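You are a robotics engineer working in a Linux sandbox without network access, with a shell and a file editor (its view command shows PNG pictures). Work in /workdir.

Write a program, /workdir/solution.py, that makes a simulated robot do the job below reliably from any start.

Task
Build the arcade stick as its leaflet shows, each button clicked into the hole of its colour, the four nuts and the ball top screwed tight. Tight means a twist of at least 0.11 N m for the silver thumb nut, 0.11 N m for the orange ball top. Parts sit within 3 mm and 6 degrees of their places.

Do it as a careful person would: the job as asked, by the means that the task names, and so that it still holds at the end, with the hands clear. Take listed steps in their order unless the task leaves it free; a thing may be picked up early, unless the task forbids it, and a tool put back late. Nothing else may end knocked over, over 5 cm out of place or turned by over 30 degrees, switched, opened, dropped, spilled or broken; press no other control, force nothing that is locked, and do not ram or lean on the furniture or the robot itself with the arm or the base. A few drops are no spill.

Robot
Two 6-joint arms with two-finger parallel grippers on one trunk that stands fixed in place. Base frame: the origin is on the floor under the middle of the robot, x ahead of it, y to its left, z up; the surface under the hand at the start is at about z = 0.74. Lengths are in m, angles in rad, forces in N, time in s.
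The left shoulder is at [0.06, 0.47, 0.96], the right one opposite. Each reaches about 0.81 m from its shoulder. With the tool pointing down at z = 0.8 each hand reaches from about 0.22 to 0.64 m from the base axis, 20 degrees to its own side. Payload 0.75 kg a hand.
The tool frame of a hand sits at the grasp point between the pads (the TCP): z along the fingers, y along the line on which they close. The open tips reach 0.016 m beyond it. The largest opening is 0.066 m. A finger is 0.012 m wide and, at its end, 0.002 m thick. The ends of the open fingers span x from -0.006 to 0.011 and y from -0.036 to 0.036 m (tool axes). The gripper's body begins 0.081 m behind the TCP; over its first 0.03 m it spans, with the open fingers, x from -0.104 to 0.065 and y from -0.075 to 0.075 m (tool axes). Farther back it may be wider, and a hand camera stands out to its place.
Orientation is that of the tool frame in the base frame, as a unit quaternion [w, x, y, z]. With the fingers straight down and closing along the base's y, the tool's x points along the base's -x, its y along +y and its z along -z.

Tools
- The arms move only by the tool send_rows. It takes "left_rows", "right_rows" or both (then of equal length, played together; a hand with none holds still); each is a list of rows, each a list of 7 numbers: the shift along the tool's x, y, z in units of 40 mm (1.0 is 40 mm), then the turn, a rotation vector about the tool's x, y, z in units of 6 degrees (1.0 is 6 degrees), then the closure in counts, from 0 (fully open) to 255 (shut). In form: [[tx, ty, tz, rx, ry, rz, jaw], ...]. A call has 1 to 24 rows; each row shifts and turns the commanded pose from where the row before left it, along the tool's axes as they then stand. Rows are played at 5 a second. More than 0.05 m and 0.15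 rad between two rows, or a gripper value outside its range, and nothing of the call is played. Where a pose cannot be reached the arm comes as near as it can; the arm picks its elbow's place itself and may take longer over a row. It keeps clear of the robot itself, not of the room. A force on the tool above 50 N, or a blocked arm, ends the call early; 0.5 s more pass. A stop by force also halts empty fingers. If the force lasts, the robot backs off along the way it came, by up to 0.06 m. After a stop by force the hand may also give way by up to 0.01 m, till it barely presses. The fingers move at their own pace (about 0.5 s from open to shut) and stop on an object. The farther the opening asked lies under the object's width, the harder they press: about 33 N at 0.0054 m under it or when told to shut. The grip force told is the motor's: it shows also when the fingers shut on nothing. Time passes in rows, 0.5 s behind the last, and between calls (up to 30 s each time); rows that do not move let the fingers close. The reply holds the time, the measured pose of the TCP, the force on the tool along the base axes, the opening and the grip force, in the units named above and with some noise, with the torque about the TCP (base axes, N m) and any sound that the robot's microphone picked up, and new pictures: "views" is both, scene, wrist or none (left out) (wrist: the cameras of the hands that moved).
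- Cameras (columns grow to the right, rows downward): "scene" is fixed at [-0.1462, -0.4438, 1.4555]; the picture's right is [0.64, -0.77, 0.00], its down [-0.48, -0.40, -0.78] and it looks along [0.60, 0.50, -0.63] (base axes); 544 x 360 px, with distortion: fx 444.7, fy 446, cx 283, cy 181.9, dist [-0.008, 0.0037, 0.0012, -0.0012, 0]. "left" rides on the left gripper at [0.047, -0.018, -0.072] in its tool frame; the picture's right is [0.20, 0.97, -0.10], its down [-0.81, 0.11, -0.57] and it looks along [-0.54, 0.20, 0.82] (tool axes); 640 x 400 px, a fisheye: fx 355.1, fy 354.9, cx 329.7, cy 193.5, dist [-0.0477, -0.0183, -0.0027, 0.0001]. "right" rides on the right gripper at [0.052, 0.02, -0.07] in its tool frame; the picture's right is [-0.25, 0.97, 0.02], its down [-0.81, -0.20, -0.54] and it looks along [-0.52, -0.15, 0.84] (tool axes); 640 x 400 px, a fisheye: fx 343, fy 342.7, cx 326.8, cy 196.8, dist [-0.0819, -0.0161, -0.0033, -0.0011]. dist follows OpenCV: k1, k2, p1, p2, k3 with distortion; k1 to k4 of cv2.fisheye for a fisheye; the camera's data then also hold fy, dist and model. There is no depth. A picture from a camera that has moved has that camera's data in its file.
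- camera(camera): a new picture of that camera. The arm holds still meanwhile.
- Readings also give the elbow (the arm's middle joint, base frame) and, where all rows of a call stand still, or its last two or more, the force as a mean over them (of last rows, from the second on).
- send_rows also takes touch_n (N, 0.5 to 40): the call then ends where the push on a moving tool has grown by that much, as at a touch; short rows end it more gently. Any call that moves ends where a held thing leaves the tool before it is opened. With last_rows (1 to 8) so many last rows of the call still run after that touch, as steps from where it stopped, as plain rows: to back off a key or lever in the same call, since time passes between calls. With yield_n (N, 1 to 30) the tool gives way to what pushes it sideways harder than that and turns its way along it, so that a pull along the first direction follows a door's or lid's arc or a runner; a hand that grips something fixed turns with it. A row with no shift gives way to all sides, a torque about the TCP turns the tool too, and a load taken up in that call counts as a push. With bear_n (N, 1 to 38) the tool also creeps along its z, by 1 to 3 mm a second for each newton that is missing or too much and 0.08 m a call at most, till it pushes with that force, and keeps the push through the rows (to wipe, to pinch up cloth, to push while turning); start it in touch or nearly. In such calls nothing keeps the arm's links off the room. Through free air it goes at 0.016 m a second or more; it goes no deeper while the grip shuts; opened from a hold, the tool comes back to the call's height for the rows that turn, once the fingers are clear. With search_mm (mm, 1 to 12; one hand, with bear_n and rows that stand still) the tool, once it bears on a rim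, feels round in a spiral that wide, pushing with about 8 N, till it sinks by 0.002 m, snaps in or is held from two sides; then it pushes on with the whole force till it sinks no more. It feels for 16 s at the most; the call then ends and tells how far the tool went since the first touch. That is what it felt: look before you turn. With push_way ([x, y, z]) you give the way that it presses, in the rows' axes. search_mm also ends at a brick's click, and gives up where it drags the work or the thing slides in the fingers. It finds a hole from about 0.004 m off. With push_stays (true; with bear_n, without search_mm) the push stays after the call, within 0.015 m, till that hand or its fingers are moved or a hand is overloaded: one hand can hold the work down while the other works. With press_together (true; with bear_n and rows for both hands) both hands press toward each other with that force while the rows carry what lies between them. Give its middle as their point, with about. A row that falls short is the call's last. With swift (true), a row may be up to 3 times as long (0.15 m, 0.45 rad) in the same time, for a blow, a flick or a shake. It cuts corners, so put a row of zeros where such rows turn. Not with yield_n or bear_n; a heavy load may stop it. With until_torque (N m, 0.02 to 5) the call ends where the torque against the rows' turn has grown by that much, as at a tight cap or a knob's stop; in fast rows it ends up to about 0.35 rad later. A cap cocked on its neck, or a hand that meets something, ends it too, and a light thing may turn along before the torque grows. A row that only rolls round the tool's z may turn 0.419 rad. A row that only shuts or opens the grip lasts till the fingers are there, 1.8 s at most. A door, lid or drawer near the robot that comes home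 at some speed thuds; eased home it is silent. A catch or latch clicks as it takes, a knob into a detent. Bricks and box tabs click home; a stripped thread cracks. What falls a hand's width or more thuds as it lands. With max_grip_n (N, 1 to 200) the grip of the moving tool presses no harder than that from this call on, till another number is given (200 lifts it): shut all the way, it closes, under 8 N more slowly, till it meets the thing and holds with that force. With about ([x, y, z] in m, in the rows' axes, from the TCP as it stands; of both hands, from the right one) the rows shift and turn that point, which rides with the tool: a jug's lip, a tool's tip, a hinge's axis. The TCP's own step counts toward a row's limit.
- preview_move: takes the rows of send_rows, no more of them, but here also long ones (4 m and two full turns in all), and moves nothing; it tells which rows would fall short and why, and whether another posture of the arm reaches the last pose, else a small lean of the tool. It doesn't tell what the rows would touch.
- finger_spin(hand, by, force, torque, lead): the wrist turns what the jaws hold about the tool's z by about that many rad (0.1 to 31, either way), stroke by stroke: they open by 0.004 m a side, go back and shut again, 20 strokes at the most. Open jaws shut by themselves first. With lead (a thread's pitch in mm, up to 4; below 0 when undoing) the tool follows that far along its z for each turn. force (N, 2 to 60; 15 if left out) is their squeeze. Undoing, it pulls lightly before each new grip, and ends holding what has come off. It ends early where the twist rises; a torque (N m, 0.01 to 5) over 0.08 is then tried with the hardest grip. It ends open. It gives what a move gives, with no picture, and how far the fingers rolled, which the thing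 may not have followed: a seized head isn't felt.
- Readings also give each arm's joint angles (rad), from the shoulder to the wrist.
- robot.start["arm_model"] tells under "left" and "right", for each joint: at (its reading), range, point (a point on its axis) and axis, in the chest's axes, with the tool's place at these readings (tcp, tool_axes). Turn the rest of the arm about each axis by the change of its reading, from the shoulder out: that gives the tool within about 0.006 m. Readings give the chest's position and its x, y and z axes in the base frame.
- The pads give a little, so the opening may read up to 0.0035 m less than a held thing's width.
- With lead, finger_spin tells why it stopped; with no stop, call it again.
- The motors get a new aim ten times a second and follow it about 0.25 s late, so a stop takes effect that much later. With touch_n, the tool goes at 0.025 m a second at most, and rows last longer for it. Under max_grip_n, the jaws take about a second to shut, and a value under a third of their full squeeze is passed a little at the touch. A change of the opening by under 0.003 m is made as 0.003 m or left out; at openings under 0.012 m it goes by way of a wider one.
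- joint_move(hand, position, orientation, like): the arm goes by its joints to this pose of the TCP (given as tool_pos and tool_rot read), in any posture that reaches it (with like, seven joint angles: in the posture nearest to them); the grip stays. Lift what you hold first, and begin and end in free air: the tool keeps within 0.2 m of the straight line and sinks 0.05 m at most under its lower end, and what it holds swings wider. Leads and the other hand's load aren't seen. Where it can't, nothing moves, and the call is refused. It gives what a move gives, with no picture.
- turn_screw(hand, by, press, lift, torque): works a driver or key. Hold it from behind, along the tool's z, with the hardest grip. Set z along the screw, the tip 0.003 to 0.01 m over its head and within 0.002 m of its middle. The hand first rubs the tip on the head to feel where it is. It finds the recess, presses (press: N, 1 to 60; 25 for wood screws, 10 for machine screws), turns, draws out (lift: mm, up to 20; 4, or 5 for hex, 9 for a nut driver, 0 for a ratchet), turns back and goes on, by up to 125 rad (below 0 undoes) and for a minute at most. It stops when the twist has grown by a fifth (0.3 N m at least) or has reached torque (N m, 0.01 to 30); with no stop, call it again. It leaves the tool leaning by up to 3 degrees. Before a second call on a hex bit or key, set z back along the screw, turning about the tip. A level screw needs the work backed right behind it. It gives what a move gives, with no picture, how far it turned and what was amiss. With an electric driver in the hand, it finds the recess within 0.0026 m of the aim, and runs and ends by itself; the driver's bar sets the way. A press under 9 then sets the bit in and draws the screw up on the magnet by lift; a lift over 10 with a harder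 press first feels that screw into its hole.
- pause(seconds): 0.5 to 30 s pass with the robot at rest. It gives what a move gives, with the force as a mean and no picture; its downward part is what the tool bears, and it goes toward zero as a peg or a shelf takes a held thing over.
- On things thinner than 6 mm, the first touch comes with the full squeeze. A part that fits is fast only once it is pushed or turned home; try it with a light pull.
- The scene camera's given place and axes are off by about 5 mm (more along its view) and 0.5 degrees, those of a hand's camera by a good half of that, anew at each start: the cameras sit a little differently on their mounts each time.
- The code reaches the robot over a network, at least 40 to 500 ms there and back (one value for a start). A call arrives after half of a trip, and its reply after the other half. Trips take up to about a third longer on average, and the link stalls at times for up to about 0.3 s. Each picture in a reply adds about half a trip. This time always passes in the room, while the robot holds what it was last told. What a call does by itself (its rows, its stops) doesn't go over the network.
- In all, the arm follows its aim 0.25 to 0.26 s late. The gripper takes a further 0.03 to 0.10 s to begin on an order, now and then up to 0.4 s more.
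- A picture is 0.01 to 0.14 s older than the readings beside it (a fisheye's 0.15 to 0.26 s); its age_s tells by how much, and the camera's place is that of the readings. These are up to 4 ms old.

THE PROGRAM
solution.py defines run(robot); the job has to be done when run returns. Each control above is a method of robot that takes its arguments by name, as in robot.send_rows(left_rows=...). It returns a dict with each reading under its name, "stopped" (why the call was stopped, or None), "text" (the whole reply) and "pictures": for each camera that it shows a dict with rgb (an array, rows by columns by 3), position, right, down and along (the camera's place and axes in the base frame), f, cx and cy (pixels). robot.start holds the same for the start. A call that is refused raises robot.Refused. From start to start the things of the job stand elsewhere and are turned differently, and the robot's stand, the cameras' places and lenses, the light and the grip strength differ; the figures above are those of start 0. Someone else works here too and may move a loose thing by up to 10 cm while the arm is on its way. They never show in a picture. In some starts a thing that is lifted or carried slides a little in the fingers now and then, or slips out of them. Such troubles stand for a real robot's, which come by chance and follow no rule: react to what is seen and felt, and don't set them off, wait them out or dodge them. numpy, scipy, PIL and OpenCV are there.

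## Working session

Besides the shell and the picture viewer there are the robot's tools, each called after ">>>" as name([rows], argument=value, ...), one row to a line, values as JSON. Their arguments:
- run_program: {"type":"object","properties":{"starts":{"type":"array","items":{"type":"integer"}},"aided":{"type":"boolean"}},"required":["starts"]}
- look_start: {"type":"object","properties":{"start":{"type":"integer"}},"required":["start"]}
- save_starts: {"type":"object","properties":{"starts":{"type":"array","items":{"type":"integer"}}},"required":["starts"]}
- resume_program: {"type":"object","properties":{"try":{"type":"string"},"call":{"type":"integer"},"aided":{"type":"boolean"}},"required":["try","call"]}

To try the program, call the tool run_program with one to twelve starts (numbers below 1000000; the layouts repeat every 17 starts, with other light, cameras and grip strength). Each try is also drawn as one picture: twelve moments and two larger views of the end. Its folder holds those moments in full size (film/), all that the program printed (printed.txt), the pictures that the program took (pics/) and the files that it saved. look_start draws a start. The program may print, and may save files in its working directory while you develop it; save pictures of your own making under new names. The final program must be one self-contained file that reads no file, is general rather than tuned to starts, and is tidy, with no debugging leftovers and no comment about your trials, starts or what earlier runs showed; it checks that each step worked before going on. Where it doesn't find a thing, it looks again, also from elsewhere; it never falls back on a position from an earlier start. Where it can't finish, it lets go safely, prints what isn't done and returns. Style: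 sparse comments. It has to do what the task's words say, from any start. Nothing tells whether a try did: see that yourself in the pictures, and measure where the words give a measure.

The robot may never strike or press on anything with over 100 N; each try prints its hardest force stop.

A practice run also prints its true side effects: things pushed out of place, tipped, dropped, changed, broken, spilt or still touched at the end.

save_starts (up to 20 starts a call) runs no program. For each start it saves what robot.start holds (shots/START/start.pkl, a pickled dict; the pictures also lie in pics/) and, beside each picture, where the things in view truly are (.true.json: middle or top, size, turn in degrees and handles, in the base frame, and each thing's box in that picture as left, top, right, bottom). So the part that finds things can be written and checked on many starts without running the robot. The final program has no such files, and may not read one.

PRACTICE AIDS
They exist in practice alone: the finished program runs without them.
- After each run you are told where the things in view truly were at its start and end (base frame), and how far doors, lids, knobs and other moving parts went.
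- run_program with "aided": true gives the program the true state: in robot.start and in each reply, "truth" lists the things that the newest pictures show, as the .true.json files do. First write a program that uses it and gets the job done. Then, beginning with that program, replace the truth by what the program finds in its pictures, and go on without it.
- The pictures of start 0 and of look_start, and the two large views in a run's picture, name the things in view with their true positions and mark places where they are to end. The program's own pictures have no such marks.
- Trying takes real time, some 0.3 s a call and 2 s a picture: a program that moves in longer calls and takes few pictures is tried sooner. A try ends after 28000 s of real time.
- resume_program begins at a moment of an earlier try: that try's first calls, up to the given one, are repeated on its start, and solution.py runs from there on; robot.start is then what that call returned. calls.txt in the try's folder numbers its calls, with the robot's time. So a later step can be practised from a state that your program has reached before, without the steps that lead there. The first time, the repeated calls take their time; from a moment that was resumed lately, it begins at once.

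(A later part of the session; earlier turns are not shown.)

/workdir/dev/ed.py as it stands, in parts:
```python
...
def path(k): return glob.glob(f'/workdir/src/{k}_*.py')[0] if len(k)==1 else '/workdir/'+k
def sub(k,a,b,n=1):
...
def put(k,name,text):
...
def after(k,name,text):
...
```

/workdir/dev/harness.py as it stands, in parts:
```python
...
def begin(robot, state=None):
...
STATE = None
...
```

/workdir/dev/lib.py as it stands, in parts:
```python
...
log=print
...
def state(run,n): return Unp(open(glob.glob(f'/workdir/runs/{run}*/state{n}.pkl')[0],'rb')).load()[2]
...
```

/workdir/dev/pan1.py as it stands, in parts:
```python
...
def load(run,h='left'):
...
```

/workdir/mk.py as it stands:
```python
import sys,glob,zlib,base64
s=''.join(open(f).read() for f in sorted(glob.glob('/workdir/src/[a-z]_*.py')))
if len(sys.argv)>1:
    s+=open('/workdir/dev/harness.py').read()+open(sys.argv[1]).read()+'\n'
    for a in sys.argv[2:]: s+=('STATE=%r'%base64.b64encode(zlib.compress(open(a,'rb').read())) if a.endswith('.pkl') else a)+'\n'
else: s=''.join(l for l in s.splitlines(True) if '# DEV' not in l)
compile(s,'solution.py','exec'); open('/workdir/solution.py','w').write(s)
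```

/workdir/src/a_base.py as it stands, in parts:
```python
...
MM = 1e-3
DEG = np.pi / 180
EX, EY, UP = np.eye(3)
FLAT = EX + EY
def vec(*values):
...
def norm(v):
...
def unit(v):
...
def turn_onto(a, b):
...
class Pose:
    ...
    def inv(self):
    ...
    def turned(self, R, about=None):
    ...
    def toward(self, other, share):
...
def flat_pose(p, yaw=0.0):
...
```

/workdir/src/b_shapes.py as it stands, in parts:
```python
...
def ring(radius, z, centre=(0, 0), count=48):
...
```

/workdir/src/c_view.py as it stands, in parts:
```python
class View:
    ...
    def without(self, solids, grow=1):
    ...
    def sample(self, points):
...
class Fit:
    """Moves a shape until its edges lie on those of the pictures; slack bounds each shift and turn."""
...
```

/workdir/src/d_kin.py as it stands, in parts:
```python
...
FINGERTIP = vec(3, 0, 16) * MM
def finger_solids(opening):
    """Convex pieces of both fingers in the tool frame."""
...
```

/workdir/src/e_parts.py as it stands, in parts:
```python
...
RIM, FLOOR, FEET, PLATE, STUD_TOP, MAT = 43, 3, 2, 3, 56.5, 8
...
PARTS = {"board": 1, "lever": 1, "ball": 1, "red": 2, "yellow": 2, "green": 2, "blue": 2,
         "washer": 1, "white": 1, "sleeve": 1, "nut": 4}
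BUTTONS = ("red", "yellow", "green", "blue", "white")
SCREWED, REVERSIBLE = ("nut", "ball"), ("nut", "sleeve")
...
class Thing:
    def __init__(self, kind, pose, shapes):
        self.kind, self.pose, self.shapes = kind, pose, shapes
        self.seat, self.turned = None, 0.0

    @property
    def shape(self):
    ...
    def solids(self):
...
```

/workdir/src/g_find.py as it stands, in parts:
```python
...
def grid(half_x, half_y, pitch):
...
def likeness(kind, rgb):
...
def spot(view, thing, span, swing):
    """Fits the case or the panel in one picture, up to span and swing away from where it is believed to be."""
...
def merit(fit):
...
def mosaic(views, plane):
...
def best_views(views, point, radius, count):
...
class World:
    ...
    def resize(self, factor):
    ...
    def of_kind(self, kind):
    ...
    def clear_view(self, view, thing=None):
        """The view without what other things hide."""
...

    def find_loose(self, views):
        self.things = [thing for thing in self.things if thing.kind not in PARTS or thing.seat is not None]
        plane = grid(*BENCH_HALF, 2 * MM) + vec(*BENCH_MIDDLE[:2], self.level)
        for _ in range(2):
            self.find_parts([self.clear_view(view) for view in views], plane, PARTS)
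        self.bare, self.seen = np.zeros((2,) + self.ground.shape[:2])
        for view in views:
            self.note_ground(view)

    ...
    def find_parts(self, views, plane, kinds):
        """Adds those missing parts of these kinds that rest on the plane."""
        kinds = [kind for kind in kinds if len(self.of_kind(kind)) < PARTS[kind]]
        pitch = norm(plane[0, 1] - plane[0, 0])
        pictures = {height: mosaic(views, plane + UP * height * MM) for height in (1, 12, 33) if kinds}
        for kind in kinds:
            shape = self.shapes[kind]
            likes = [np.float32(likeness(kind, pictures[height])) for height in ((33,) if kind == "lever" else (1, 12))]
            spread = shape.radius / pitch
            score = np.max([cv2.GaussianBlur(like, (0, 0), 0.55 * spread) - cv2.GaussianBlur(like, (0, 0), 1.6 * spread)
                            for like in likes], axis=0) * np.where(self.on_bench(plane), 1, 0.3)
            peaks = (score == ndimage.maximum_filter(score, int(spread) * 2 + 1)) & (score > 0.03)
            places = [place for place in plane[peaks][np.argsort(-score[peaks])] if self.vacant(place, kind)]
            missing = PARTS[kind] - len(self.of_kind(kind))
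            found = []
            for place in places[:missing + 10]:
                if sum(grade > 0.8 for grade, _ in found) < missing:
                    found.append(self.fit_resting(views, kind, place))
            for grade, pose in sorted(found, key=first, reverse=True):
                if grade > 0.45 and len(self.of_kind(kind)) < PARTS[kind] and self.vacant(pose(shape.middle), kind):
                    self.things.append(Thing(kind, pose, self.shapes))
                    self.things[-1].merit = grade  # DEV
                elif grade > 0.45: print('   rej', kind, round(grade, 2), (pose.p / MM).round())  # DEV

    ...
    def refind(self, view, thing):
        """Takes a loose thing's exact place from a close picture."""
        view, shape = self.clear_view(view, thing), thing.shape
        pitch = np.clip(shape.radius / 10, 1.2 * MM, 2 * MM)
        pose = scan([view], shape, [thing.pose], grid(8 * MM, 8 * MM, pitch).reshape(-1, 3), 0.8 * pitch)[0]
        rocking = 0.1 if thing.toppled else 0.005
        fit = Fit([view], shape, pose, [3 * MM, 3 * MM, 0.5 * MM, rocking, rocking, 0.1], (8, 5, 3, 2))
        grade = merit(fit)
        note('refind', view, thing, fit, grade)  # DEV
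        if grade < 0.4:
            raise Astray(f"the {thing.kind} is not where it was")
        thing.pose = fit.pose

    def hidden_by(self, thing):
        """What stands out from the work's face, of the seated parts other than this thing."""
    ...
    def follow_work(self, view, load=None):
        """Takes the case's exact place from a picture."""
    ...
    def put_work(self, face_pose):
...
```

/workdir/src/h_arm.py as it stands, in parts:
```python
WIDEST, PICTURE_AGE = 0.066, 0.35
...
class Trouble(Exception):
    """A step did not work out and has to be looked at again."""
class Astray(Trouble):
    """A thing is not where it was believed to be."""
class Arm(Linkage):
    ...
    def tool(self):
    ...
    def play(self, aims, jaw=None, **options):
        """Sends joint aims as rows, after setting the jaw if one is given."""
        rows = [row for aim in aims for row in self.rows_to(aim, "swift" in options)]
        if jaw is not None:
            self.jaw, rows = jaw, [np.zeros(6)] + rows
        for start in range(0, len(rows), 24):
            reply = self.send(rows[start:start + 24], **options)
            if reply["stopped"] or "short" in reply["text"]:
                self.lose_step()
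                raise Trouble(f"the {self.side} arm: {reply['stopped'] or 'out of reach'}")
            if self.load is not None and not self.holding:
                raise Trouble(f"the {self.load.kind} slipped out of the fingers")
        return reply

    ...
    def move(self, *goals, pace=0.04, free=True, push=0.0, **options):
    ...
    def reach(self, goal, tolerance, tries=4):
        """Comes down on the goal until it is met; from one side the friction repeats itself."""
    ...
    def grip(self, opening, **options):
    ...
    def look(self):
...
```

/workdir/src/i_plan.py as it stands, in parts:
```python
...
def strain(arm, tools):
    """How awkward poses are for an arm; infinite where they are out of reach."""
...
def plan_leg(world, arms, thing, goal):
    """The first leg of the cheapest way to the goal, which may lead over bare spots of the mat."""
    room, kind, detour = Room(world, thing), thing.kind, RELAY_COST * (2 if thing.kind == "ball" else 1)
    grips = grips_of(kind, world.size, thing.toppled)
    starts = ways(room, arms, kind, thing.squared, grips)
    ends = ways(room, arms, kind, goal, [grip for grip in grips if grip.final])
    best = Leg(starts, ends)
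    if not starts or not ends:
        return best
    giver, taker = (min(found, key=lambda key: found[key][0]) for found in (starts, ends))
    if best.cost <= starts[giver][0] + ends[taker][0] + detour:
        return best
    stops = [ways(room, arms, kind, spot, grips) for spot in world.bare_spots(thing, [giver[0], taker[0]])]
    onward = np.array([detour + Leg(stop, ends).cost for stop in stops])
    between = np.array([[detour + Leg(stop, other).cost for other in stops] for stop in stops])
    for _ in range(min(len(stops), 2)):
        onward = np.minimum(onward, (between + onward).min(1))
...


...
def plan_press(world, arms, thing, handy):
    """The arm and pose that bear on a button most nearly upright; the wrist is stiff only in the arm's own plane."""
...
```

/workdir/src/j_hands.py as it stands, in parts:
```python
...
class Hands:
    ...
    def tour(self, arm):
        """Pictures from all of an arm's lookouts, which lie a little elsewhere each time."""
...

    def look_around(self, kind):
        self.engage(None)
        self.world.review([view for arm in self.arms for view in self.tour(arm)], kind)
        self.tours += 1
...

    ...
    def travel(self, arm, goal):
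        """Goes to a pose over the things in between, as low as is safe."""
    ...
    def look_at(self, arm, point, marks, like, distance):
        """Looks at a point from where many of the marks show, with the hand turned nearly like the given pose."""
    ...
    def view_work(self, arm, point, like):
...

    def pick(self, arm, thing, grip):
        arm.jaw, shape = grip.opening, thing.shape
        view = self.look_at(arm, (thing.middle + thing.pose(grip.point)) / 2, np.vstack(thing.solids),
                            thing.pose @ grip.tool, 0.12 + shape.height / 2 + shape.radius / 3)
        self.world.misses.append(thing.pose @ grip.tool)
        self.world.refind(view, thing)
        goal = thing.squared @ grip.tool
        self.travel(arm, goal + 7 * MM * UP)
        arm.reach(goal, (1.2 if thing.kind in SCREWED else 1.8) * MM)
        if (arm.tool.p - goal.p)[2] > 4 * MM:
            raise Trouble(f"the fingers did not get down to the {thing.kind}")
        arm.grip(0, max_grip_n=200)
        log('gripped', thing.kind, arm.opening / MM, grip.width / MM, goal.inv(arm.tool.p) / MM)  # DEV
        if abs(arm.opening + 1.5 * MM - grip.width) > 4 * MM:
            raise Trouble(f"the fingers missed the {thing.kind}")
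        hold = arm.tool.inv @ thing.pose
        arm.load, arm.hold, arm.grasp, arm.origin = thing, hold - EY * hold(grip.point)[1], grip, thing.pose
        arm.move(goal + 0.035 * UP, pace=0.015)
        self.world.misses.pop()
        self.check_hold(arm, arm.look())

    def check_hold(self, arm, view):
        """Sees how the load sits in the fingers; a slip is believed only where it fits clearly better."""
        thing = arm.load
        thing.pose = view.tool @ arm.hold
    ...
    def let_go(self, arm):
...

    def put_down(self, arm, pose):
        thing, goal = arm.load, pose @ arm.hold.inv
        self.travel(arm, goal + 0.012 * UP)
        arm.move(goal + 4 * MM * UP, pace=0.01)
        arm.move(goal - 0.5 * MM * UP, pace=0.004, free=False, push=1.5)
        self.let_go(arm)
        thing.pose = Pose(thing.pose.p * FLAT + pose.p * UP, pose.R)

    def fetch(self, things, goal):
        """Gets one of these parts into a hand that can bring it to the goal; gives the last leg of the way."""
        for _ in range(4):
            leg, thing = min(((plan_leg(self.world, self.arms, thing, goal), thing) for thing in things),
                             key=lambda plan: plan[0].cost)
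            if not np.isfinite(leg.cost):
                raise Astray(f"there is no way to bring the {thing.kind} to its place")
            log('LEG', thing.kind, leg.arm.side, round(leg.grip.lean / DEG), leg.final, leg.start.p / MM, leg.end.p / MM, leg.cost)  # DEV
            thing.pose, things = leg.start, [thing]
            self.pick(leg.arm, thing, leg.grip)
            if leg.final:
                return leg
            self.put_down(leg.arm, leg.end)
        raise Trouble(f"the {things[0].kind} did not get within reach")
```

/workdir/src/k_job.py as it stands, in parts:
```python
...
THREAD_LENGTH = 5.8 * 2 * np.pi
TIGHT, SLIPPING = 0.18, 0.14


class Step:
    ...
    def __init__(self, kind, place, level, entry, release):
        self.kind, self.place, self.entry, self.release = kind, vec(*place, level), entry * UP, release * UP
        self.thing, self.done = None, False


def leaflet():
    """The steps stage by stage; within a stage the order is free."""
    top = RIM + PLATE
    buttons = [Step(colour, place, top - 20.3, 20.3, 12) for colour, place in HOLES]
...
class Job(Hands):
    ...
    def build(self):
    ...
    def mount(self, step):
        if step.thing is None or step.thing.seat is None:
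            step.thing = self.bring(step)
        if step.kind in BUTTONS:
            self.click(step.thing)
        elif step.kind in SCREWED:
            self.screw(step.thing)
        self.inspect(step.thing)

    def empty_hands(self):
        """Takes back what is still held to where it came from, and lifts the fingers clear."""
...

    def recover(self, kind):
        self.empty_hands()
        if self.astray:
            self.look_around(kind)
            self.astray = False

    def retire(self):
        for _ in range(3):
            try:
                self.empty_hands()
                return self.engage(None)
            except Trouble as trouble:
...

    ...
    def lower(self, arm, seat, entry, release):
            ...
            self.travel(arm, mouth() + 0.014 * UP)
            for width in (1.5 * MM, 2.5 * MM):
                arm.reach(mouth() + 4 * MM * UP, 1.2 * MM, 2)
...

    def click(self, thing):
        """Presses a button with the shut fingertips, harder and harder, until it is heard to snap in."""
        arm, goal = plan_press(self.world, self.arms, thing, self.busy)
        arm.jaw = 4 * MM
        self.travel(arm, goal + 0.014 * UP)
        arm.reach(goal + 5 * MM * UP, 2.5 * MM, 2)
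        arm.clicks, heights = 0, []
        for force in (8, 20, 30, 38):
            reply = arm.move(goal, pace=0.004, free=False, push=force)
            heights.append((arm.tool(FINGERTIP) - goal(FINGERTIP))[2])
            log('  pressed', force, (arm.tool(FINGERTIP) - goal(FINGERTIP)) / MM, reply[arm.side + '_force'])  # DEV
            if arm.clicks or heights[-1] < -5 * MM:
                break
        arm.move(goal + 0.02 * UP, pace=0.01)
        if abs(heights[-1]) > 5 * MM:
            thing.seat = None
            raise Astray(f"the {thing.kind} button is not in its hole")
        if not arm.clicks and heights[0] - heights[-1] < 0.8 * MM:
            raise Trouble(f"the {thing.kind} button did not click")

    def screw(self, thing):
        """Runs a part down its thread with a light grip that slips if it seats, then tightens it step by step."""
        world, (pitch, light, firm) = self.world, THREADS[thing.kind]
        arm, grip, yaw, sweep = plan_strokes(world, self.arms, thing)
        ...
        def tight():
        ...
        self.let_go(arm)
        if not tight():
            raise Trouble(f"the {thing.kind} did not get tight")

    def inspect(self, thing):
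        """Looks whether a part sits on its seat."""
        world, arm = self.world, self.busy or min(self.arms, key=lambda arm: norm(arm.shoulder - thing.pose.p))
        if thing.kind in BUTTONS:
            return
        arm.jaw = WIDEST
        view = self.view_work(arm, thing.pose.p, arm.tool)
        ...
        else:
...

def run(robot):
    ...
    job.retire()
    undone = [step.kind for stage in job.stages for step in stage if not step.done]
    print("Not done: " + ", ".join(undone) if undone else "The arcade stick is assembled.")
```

```bash
cd /workdir/dev && export OMP_NUM_THREADS=1 && python3 - <<'E'
from ed import *
sub('i','    if not starts or not ends:\n','    if thing is world.panel or not starts or not ends:\n')
put('j','pick','''
    def pick(self, arm, thing, grip):
        world, shape, arm.jaw = self.world, thing.shape, grip.opening
        world.misses.append(thing.pose @ grip.tool)
        view = self.look_at(arm, (thing.middle + thing.pose(grip.point)) / 2, np.vstack(thing.solids),
                            thing.pose @ grip.tool, 0.12 + shape.height / 2 + shape.radius / 3)
        world.refind(view, thing)
        goal = thing.squared @ grip.tool
        goal += UP * max(world.floor_under(thing) - goal(finger_solids(0)[0])[:, 2].min() - 0.5 * MM, 0)
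        self.travel(arm, goal + 7 * MM * UP)
        arm.reach(goal, (1.2 if thing.kind in SCREWED else 1.8) * MM)
        if (arm.tool.p - goal.p)[2] > 4 * MM:
            raise Trouble(f"the fingers did not get down to the {thing.name}")
        arm.grip(0, max_grip_n=200)
        log('gripped', thing.kind, arm.opening / MM, grip.width / MM, goal.inv(arm.tool.p) / MM)  # DEV
        if abs(arm.opening + 1.5 * MM - grip.width) > 4 * MM:
            raise Trouble(f"the fingers missed the {thing.name}")
        hold = arm.tool.inv @ thing.pose
        hold = hold.turned(turn_onto(hold.axis, unit(hold.axis * (EX + UP))), hold(grip.point))
        arm.load, arm.hold, arm.grasp, arm.origin = thing, hold - EY * hold(grip.point)[1], grip, thing.squared
        arm.move(goal + 0.035 * UP, pace=0.015)
        world.misses.pop()
        self.check_hold(arm, arm.look())
''')
put('j','put_down','''
    def put_down(self, arm, pose):
        thing, goal = arm.load, pose @ arm.grasp.tool
        points = np.vstack(thing.shape.solids)
        goal += UP * (pose(points)[:, 2].min() - (goal @ arm.hold)(points)[:, 2].min())
        self.travel(arm, goal + 0.012 * UP)
        arm.move(goal + 4 * MM * UP, pace=0.01)
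        arm.move(goal - 0.5 * MM * UP, pace=0.004, free=False, push=1.5)
        self.let_go(arm)
        thing.pose = pose + (thing.middle - pose(thing.shape.middle)) * FLAT

    def relay(self, arm, spot):
        """Puts the load down on a spot of the mat, after a look whether that is still bare."""
        solid, goal = spot(arm.load.shape.solids[0]) * FLAT + UP * self.world.level, spot @ arm.grasp.tool
        marks = np.vstack([solid.mean(0) + (solid - solid.mean(0)) * share for share in (0.2, 0.5, 0.75, 1)])
        self.world.misses.append(goal)
        view = self.look_at(arm, marks.mean(0), marks, goal, 0.13 + arm.grasp.point[2])
        self.check_hold(arm, view)
        rgb, free = self.world.clear_view(view).sample(marks[None])
        log('   bare', likeness("mat", rgb)[free].sum() / (free.sum() + 1e-9), free.mean())  # DEV
        if likeness("mat", rgb)[free].sum() < 0.7 * free.sum() - 1:
            raise Astray(f"something lies where the {arm.load.name} was to be put down")
        self.put_down(arm, spot)
        self.world.misses.pop()
''')
sub('j','self.put_down(leg.arm, leg.end)','self.relay(leg.arm, leg.end)')
sub('j','bring the {thing.kind} to','bring the {thing.name} to')
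sub('j','{things[0].kind}','{things[0].name}')
sub('h','{self.load.kind} slipped','{self.load.name} slipped')
sub('g','the {thing.kind} is not where','the {thing.name} is not where')
sub('e','        self.seat, self.turned = None, 0.0\n','        self.name = kind + " button" * (kind in BUTTONS)\n        self.seat, self.turned, self.pressed = None, 0.0, 0\n')
after('g','on_bench','''
    def floor_under(self, thing):
        floors = vec(self.level - MAT * self.size, self.level, self.deck)
        return floors[floors < np.vstack(thing.solids)[:, 2].min() + 4 * MM].max(initial=floors[0])
''')
put('g','review','''
    def review(self, views, kind, seats):
        """Finds everything loose anew; a part of the given kind may also have fallen onto the work or into a seat."""
        face, hidden = self.face, self.hidden_by(None)
        uncovered = [view.without(hidden, 0) for view in views]
        for thing in dict.fromkeys((face, self.panel)):
            rough = max((spot(view, thing, 0.12, 32 * DEG) for view in uncovered), key=merit)
            if merit(rough) < 0.4 and thing is not face:
                rough = max((spot(view, thing, 0.3, np.pi) for view in uncovered), key=merit)
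            fit = max((Fit(best_views(uncovered, pose.p, 0.09, 5), thing.shape, pose, [4 * MM] * 3 + [0.02] * 3)
                       for pose in (thing.pose, rough.pose)), key=lambda fit: fit.support)
            log('review', thing.kind, merit(rough), fit.support, (fit.pose.p - thing.pose.p) / MM)  # DEV
            if fit.support > 0.45:
                thing.pose = fit.pose
        self.put_work(flat_pose(face.pose.p, face.pose.yaw))
        self.things = [thing for thing in self.things if thing.kind not in PARTS or thing.seat is not None]
        uncovered = [view.without(self.hidden_by(None), 2) for view in views]
        if kind in PARTS:
            self.find_fallen(uncovered, kind, seats)
        self.find_loose(views)
        if kind in PARTS:
            self.find_parts(uncovered, face.pose(grid(122, 77, 2) * self.size) * FLAT + UP * self.deck, [kind])

    def find_fallen(self, views, kind, seats):
        for seat in seats:
            pose = self.case.pose @ seat
            if kind in BUTTONS:
                there = likeness(kind, mosaic(views, pose(ring(6, 27)[None] * self.size))).mean() > 0.6
            else:
                fit = Fit(best_views(views, pose.p, 0.02, 4), self.shapes[kind], pose, [MM, MM, 4 * MM] + [0.01] * 3)
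                pose, there = fit.pose, fit.support > 0.55 and norm(fit.pose.p - pose.p) < 8 * MM
                log('   fallen?', kind, fit.support, (fit.pose.p - (self.case.pose @ seat).p) / MM)  # DEV
            if there and len(self.of_kind(kind)) < PARTS[kind]:
                self.things.append(Thing(kind, pose, self.shapes))
''')
sub('g','''    def find_loose(self, views):
        self.things = [thing for thing in self.things if thing.kind not in PARTS or thing.seat is not None]
''','''    def find_loose(self, views):
''')
sub('j','def look_around(self, kind):','def look_around(self, kind, seats):')
sub('j','for view in self.tour(arm)], kind)','for view in self.tour(arm)], kind, seats)')
put('k','recover','''
    def recover(self, kind):
        self.empty_hands()
        if self.astray:
            kinds = BUTTONS if kind in BUTTONS else (kind,)
            vacant = [step for step in sum(self.stages, []) if step.kind in kinds and not step.placed]
            self.look_around(kind, [Pose(step.place * self.world.size) for step in vacant])
            self.astray = False
''')
sub('k','''        self.thing, self.done = None, False
''','''        self.thing, self.done = None, False

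    @property
    def placed(self):
        return self.thing is not None and self.thing.seat is not None
''')
sub('k','        if step.thing is None or step.thing.seat is None:\n','        if not step.placed:\n')
sub('k','''        if step.kind in BUTTONS:
            self.click(step.thing)
        elif step.kind in SCREWED:
            self.screw(step.thing)
        self.inspect(step.thing)
''','''        if step.kind in BUTTONS:
            self.click(step.thing)
        elif step.kind in SCREWED:
            self.screw(step.thing)
        else:
            self.inspect(step.thing)
''')
put('k','click','''
    def click(self, thing):
        """Presses a button with the shut fingertips, harder and harder, until it is heard to snap in."""
        arm, goal = plan_press(self.world, self.arms, thing, self.busy)
        arm.jaw = 4 * MM
        self.travel(arm, goal + 0.014 * UP)
        arm.reach(goal + 5 * MM * UP, 2 * MM, 2)
        arm.clicks = 0
        for force in PRESSES:
            reply = arm.move(goal, pace=0.004, free=False, push=force)
            off = arm.tool(FINGERTIP) - goal(FINGERTIP)
            log('  pressed', force, off / MM, reply[arm.side + '_force'], round((np.pi - goal.tilt) / DEG))  # DEV
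            if arm.clicks or abs(off).max() > 5 * MM or norm(reply[arm.side + "_force"]) > 42:
                break
        arm.move(goal + 0.02 * UP, pace=0.01)
        if abs(off[2]) > 5 * MM > norm(off[:2]):
            thing.seat = None
            raise Astray(f"the {thing.name} is not in its hole")
        # A button that has twice borne the hardest press without a sound was home already.
        thing.pressed += abs(off).max() < 5 * MM
        if not arm.clicks and thing.pressed < 2:
            raise Trouble(f"the {thing.name} did not click")
''')
sub('k','TIGHT, SLIPPING = 0.18, 0.14\n','TIGHT, SLIPPING = 0.18, 0.14\nPRESSES = (12, 24, 32, 39, 45)\n')
sub('k','''        if thing.kind in BUTTONS:
            return
''','')
sub('k','''        if not tight():
            raise Trouble(f"the {thing.kind} did not get tight")
''','''        if not tight():
            raise Trouble(f"the {thing.kind} did not get tight")
        world.follow_work(self.view_work(arm, thing.pose.p, arm.tool))
''')
sub('k','''        for _ in range(3):
            if thing is world.panel:''','''        for widths in vec((1.5, 2.5), (2, 3), (2.5, 3.5)) * MM:
            if thing is world.panel:''')
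sub('k','for width in (1.5 * MM, 2.5 * MM):','for width in widths:')
sub('k','{thing.kind}','{thing.name}',0)
sub('k','''    undone = [step.kind for stage in job.stages for step in stage if not step.done]''','''    undone = [step.kind for step in sum(job.stages, []) if not step.done]''')
E
cat > drop.py <<'E'
DROPS=('red','yellow','green','blue','white','sleeve','washer','ball'); SKIP=(3,)
def run(robot):
    import traceback
    job=begin(robot,STATE); rng=np.random.default_rng(int(robot.start['left_tool_pos'][0]*1e4)); seen=set()
    for i in SKIP:
        for s in job.stages[i]: s.done=True
    old=Job.lower
    def lower(self,arm,seat,entry,release):
        key=(arm.load.kind,*seat.p.round(3))
        if arm.load.kind in DROPS and key not in seen:
            seen.add(key); g=self.world.case.pose@seat@arm.hold.inv+entry+.03*UP; u=rng.uniform(.15,.7)
            p=arm.tool.toward(g,u); p.p[2]=g.p[2]
            if np.isfinite(strain(arm,p)): self.travel(arm,p)
            log('DROP',arm.load.kind,arm.tool.p/MM); arm.grip(min(arm.opening+.01,WIDEST)); arm.grip(0); raise Trouble('dropped')
        return old(self,arm,seat,entry,release)
    Job.lower=lower
    try: job.build()
    except Trouble as e: log('GIVING UP',e)
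    except Exception: log('CRASH',traceback.format_exc()); return
    job.retire(); log('END',[s.kind for st in job.stages for s in st if not s.done],round(time.time()-T0))
E
cat > /tmp/p.py <<'E'
import sys; sys.path.insert(0,'/workdir/dev')
from lib import *
job=state('034_start119',646); W=job.world; W.resize(1)
t=[t for t in W.of_kind('yellow') if t.seat is None][0]; goal=W.case.pose@Pose(vec(16,-16,RIM+PLATE-8)*W.size)
for i in range(4):
    t0=time.time(); l=plan_leg(W,job.arms,t,goal)
    print(l.cost,l.arm.side,l.grip.lean/DEG,l.start.p/MM,l.start.tilt/DEG,180-(l.start@l.grip.tool).tilt/DEG,l.end.p/MM,l.end.tilt/DEG,180-(l.end@l.grip.tool).tilt/DEG,time.time()-t0); t.pose=l.end
    if l.final: break
E
python3 /tmp/p.py; cd ..; python3 mk.py dev/drop.py
```

```text
12.483742171007924 left 135.0 [338.96  59.03 780.11] 180.0 44.999999999965894 [397.9  244.95 764.24] 84.0 51.0 1.099689245223999
4.845013681821538 left 40.0 [397.9  244.95 764.24] 84.0 44.0 [500.56  63.72 790.25] 0.028384692381910843 39.974880489417615 1.0504999160766602
```

>>> run_program(starts=[116,128], aided=true)

```text
start 116: the program ran to its end; ended at 1861 s after 943 calls; force stops 1, the hardest at 58 N; side effects: none; picture: runs/036_start116/film.png
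truly, at the start (base frame, m): encoder board middle [0.481, -0.222, 0.751], turned -139.0 degrees; lever unit middle [0.569, -0.135, 0.777], turned -72.0 degrees; control panel middle [0.523, 0.347, 0.753], turned 178.0 degrees; shaft sleeve middle [0.3, 0.107, 0.753], turned 155.0 degrees; dust washer middle [0.346, 0.11, 0.746], turned 91.0 degrees; silver thumb nut middle [0.349, 0.354, 0.738], turned -61.0 degrees; silver thumb nut middle [0.371, 0.237, 0.744], turned 58.0 degrees; silver thumb nut middle [0.395, 0.259, 0.744], turned -140.0 degrees; silver thumb nut middle [0.417, 0.213, 0.744], turned 97.0 degrees; red arcade button middle [0.211, -0.249, 0.744], turned 16.0 degrees; red arcade button middle [0.541, -0.23, 0.751], turned -140.0 degrees; yellow arcade button middle [0.261, -0.182, 0.751], turned 40.0 degrees; yellow arcade button middle [0.375, -0.163, 0.751], turned 169.0 degrees; green arcade button middle [0.373, -0.272, 0.744], turned 120.0 degrees; green arcade button middle [0.274, -0.02, 0.751], turned 129.0 degrees; blue arcade button middle [0.353, -0.073, 0.751], turned -125.0 degrees
truly, at the end (base frame, m): lever unit middle [0.51, 0.163, 0.782], turned -104.0 degrees; control panel middle [0.493, 0.096, 0.782], turned -104.0 degrees; shaft sleeve middle [0.3, 0.107, 0.753], turned 155.0 degrees; dust washer middle [0.346, 0.11, 0.746], turned 91.0 degrees; silver thumb nut middle [0.349, 0.354, 0.738], turned -61.0 degrees; silver thumb nut middle [0.371, 0.237, 0.744], turned 58.0 degrees; silver thumb nut middle [0.395, 0.259, 0.744], turned -140.0 degrees; silver thumb nut middle [0.417, 0.213, 0.744], turned 97.0 degrees; red arcade button middle [0.211, -0.249, 0.744], turned 16.0 degrees; red arcade button middle [0.472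, 0.119, 0.79], turned 40.0 degrees; yellow arcade button middle [0.474, 0.085, 0.778], turned -37.0 degrees; yellow arcade button middle [0.509, 0.076, 0.778], turned 112.0 degrees; green arcade button middle [0.466, 0.052, 0.778], turned -115.0 degrees; green arcade button middle [0.501, 0.043, 0.778], turned 88.0 degrees; blue arcade button middle [0.453, 0.02, 0.778], turned 149.0 degrees; blue arcade button middle [0.488, 0.011, 0.778], turned -87.0 degrees
Setback: the lever is not where it was
Setback: dropped
   rej washer 0.67 [345. 109. 746.]
Setback: the fingers did not get down to the red button
Setback: the red button is not where it was
Setback: the red button did not click
Setback: the red button is not in its hole
Setback: the left arm: stopped in row 8 (left hand): the force on the tool passed its limit at 58 N (the readings are from after the stop); the commanded pose is now the measured one
Setback: dropped
   rej washer 0.68 [ 155. -439.  732.]
Setback: dropped
Setback: the yellow button did not click
Setback: dropped
Setback: dropped
Setback: the green button did not click
Setback: dropped
Setback: dropped
Setback: there is no way to bring the red button to its place

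start 128: the program ran to its end; ended at 1557 s after 789 calls; force stops 0; side effects: as button4 was dropped, not set down; picture: runs/036_start128/film.png
truly, at the start (base frame, m): encoder board middle [0.572, -0.205, 0.757], turned -59.0 degrees; lever unit middle [0.562, -0.077, 0.783], turned 87.0 degrees; control panel middle [0.592, 0.346, 0.758], turned -12.0 degrees; shaft sleeve middle [0.4, 0.2, 0.759], turned -148.0 degrees; dust washer middle [0.414, 0.104, 0.752], turned -107.0 degrees; silver thumb nut middle [0.435, 0.329, 0.75], turned -81.0 degrees; silver thumb nut middle [0.47, 0.253, 0.75], turned 42.0 degrees; silver thumb nut middle [0.467, 0.179, 0.75], turned -113.0 degrees; silver thumb nut middle [0.476, 0.212, 0.75], turned 81.0 degrees; red arcade button middle [0.494, -0.265, 0.757], turned -6.0 degrees; red arcade button middle [0.341, -0.046, 0.757], turned -84.0 degrees; yellow arcade button middle [0.417, -0.122, 0.757], turned -127.0 degrees; yellow arcade button middle [0.317, -0.115, 0.757], turned 40.0 degrees; green arcade button middle [0.329, -0.252, 0.75], turned 146.0 degrees; green arcade button middle [0.439, -0.081, 0.757], turned -29.0 degrees; blue arcade button middle [0.39, 0.057, 0.757], turned -83.0 degrees
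truly, at the end (base frame, m): encoder board middle [0.552, 0.06, 0.759], turned 77.0 degrees; lever unit middle [0.576, 0.16, 0.788], turned 77.0 degrees; control panel middle [0.56, 0.094, 0.788], turned -103.0 degrees; shaft sleeve middle [0.4, 0.2, 0.759], turned -148.0 degrees; dust washer middle [0.414, 0.104, 0.752], turned -107.0 degrees; silver thumb nut middle [0.435, 0.329, 0.75], turned -81.0 degrees; silver thumb nut middle [0.47, 0.253, 0.75], turned 42.0 degrees; silver thumb nut middle [0.467, 0.179, 0.75], turned -113.0 degrees; silver thumb nut middle [0.476, 0.212, 0.75], turned 81.0 degrees; red arcade button middle [0.574, 0.111, 0.784], turned 36.0 degrees; red arcade button middle [0.417, -0.066, 0.757], turned -65.0 degrees; yellow arcade button middle [0.577, 0.075, 0.784], turned -110.0 degrees; yellow arcade button middle [0.417, -0.025, 0.759], turned 46.0 degrees; green arcade button middle [0.47, -0.056, 0.757], turned -136.0 degrees; green arcade button middle [0.569, 0.041, 0.784], turned -89.0 degrees; blue arcade button middle [0.39, 0.057, 0.757], turned -83.0 degrees
Setback: the fingers missed the board
Setback: the fingers missed the board
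Setback: the left arm: stopped in row 3 (left hand): the held thing left the tool; the commanded pose is now the measured one
Setback: dropped
Setback: the red button did not click
Setback: the red button did not click
Setback: dropped
Setback: the yellow button is not where it was
Setback: the right arm: stopped in row 17 (right hand): the arm was blocked; the commanded pose is now the measured one
Setback: dropped
Setback: the green button is not where it was
Setback: dropped
Setback: dropped
Setback: the blue button did not click
Setback: the blue button did not click
Setback: the blue button did not click
Setback: the blue button did not click
Setback: the blue button did not click
```

```bash
cd /workdir && cat > dev/lg.sh <<'E'
#!/bin/bash
# lg.sh run from to [extra grep -v pattern]
f=$(ls -d /workdir/runs/${1/_/_start}*|head -1)/log.txt
awk -F@ -v a=${2:-0} -v b=${3:-99999} '$1+0>=a && $1+0<=b' $f | grep -v "CHECKP\|swing\|${4:-zzzz}" | sed 's/  */ /g; s/\[ /[/g; s/ \]/]/g; s/\(\.[0-9][0-9]\)[0-9]*/\1/g' | cut -c1-${W:-170}
E
chmod +x dev/lg.sh; W=230 dev/lg.sh 036_116 0 9999 '  at \[\|hold\|work\|gripped\|refind [a-z]* 0.[7-9]\|review\|bare [01].[09]' | head -120
```

```text
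45@79 survey 20 0.95 [array([-0.07, -0.08, 0.08, -0.42, -0.3 , -0.35]), array([0.35, -0.03, -0.08, -1.54, 0.75, -1.98])]
45@79 LEG board right 0 False [480.27 -223.43 746.47] [316. -127. 738.1] 5.00
60@120 LEG board left 24 True [315.76 -127.41 738.1] [483.82 61.85 747.63] 2.00
82@163 #9 inspect board 0.41/0.99 [-1.75 0.32 -1.54] [-0.5 -0.1 -0.2]
82@163 LEG lever right 16 False [568.32 -137.06 738.64] [367. 56. 738.1] 3.43
100@200 LEG lever left 0 True [370.08 68.92 738.1] [510.73 156.63 740.72] 0.18
103@210 #13 refind lever 0.10/1.00 [-1.37 2.65 -0.39] [-0. 0.1 -3.9] 0.09
103@210 SETBACK the lever is not where it was
149@293 fallen? lever 0.16 [1.49 -4.48 0.45]
149@293 looked around [('lever', [364.0, 70.0, 738.0], 0)] 20
149@293 LEG lever left 0 True [364.42 70.61 738.03] [509.77 161.46 742.7] 0.34
195@381 #23 inspect lever 0.73/1.00 [0.1 0. -0.45] [0.2 0.1 0.1]
195@381 LEG panel left 0 True [523.47 344.95 751.5] [492.53 95.44 781.07] 1.0
213@411 #27 inspect panel 0.89/0.58 [-0.58 -0.19 0.4] [0.1 0. 0.1]
213@411 LEG red right 0 False [540.19 -232. 739.1] [358. -10. 738.1] 3.79
227@441 LEG red left 8 True [358.95 -9.05 738.1] [505.92 111.34 776.42] 0.78
236@460 DROP red [414.65 37.75 843.34]
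238@463 SETBACK dropped
284@545 looked around [('red', [209.0, -250.0, 731.0], 1), ('red', [441.0, 126.0, 798.0], 84)] 20
284@545 LEG red left -56 True [441.42 126.04 798.14] [505.95 111.36 776.52] 5.15
287@560 #33 refind red 0.67/1.00 [-0.52 -0.15 -0.24] [-2.9 0.8 -1.] 0.66
298@602 SETBACK the fingers did not get down to the red button
299@605 LEG red left 52 True [441.1 125.73 797.19] [505.95 111.36 776.52] 6.74
302@612 #34 refind red 0.24/1.00 [-8.28 3.43 0.61] [10.8 -3.2 3.9] 0.23
302@612 SETBACK the red button is not where it was
349@698 looked around [('red', [472.0, 119.0, 765.0], 0), ('red', [209.0, -250.0, 731.0], 1)] 20
353@711 pressed 12 [3.79 -3.78 16.05] [0.8, -0.2, 38.6] 0
354@713 SETBACK the red button did not click
359@721 pressed 12 [0.91 -1.08 13.88] [-10.7, 9.4, 45.7] 0
360@722 SETBACK the red button is not in its hole
406@805 looked around [('red', [471.0, 120.0, 765.0], 0), ('red', [209.0, -251.0, 730.0], 1)] 20
410@821 >> send_rows stops so far: 1, the hardest at 58 N | stopped in row 8 (left hand): the force on the tool passed its limit at 58 N (the readings are from after the stop); the commanded pose is now the measured one
410@821 SETBACK the left arm: stopped in row 8 (left hand): the force on the tool passed its limit at 58 N (the readings are from after the stop); the commanded pose is now the measured one
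411@822 >> send_rows stops so far: 1, the hardest at 58 N
411@822 LEG yellow right 0 False [373.74 -164.85 738.95] [358. -10. 738.1] 3.87
412@825 >> send_rows stops so far: 1, the hardest at 58 N
413@826 >> joint_move stops so far: 1, the hardest at 58 N
414@830 >> send_rows stops so far: 1, the hardest at 58 N
415@834 >> send_rows stops so far: 1, the hardest at 58 N
417@836 >> send_rows stops so far: 1, the hardest at 58 N
418@838 >> send_rows stops so far: 1, the hardest at 58 N
419@839 >> send_rows stops so far: 1, the hardest at 58 N
420@840 >> send_rows stops so far: 1, the hardest at 58 N
421@841 >> send_rows stops so far: 1, the hardest at 58 N
423@845 >> send_rows stops so far: 1, the hardest at 58 N
425@848 >> send_rows stops so far: 1, the hardest at 58 N
426@849 >> send_rows stops so far: 1, the hardest at 58 N
427@850 >> send_rows stops so far: 1, the hardest at 58 N
428@852 >> send_rows stops so far: 1, the hardest at 58 N
428@852 LEG yellow left 8 True [357.68 -10.72 738.1] [508.89 74.67 776.29] 1.00
429@857 >> send_rows stops so far: 1, the hardest at 58 N
430@862 >> send_rows stops so far: 1, the hardest at 58 N
432@865 >> send_rows stops so far: 1, the hardest at 58 N
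433@866 >> send_rows stops so far: 1, the hardest at 58 N
434@868 >> send_rows stops so far: 1, the hardest at 58 N
435@869 >> send_rows stops so far: 1, the hardest at 58 N
437@872 >> send_rows stops so far: 1, the hardest at 58 N
437@872 DROP yellow [446.63 36.54 845.91]
438@874 >> send_rows stops so far: 1, the hardest at 58 N
439@875 >> send_rows stops so far: 1, the hardest at 58 N
439@875 SETBACK dropped
440@877 >> send_rows stops so far: 1, the hardest at 58 N
441@881 >> send_rows stops so far: 1, the hardest at 58 N
442@883 >> joint_move stops so far: 1, the hardest at 58 N
443@884 >> send_rows stops so far: 1, the hardest at 58 N
445@887 >> send_rows stops so far: 1, the hardest at 58 N
447@889 >> send_rows stops so far: 1, the hardest at 58 N
449@892 >> send_rows stops so far: 1, the hardest at 58 N
451@894 >> send_rows stops so far: 1, the hardest at 58 N
453@899 >> send_rows stops so far: 1, the hardest at 58 N
455@904 >> send_rows stops so far: 1, the hardest at 58 N
457@909 >> send_rows stops so far: 1, the hardest at 58 N
459@912 >> send_rows stops so far: 1, the hardest at 58 N
461@915 >> send_rows stops so far: 1, the hardest at 58 N
463@920 >> send_rows stops so far: 1, the hardest at 58 N
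464@921 >> joint_move stops so far: 1, the hardest at 58 N
465@922 >> send_rows stops so far: 1, the hardest at 58 N
467@925 >> send_rows stops so far: 1, the hardest at 58 N
469@928 >> send_rows stops so far: 1, the hardest at 58 N
471@930 >> send_rows stops so far: 1, the hardest at 58 N
473@933 >> send_rows stops so far: 1, the hardest at 58 N
475@938 >> send_rows stops so far: 1, the hardest at 58 N
477@943 >> send_rows stops so far: 1, the hardest at 58 N
479@948 >> send_rows stops so far: 1, the hardest at 58 N
481@952 >> send_rows stops so far: 1, the hardest at 58 N
483@954 >> send_rows stops so far: 1, the hardest at 58 N
485@959 >> send_rows stops so far: 1, the hardest at 58 N
485@959 looked around [('yellow', [261.0, -183.0, 739.0], 1), ('yellow', [445.0, 35.0, 785.0], 1)] 20
485@959 LEG yellow left 8 True [445.24 35.96 785.48] [509.78 73.79 776.51] 0.84
486@971 >> send_rows stops so far: 1, the hardest at 58 N
488@973 >> send_rows stops so far: 1, the hardest at 58 N
489@975 >> send_rows stops so far: 1, the hardest at 58 N
490@976 >> send_rows stops so far: 1, the hardest at 58 N
491@977 >> send_rows stops so far: 1, the hardest at 58 N
493@980 >> send_rows stops so far: 1, the hardest at 58 N
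495@982 >> send_rows stops so far: 1, the hardest at 58 N
496@984 >> send_rows stops so far: 1, the hardest at 58 N
497@985 >> send_rows stops so far: 1, the hardest at 58 N
498@986 >> send_rows stops so far: 1, the hardest at 58 N
499@988 >> send_rows stops so far: 1, the hardest at 58 N
500@990 >> send_rows stops so far: 1, the hardest at 58 N
501@992 >> send_rows stops so far: 1, the hardest at 58 N
502@993 >> send_rows stops so far: 1, the hardest at 58 N
503@995 >> send_rows stops so far: 1, the hardest at 58 N
504@997 >> send_rows heard: snap | stops so far: 1, the hardest at 58 N
504@997 pressed 12 [0.81 0.57 0.52] [-4.3, 4.8, 16.0] 16
505@998 >> send_rows stops so far: 1, the hardest at 58 N
505@998 LEG yellow right 32 True [260.51 -183.31 739.23] [475.02 82.98 776.55] 3.84
506@1003 >> send_rows stops so far: 1, the hardest at 58 N
507@1008 >> send_rows stops so far: 1, the hardest at 58 N
508@1012 >> send_rows stops so far: 1, the hardest at 58 N
510@1015 >> send_rows stops so far: 1, the hardest at 58 N
511@1016 >> send_rows stops so far: 1, the hardest at 58 N
512@1017 >> send_rows stops so far: 1, the hardest at 58 N
513@1019 >> send_rows stops so far: 1, the hardest at 58 N
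515@1022 >> send_rows stops so far: 1, the hardest at 58 N
515@1022 DROP yellow [384.95 -33.14 843.61]
516@1024 >> send_rows stops so far: 1, the hardest at 58 N
517@1025 >> send_rows stops so far: 1, the hardest at 58 N
517@1025 SETBACK dropped
```

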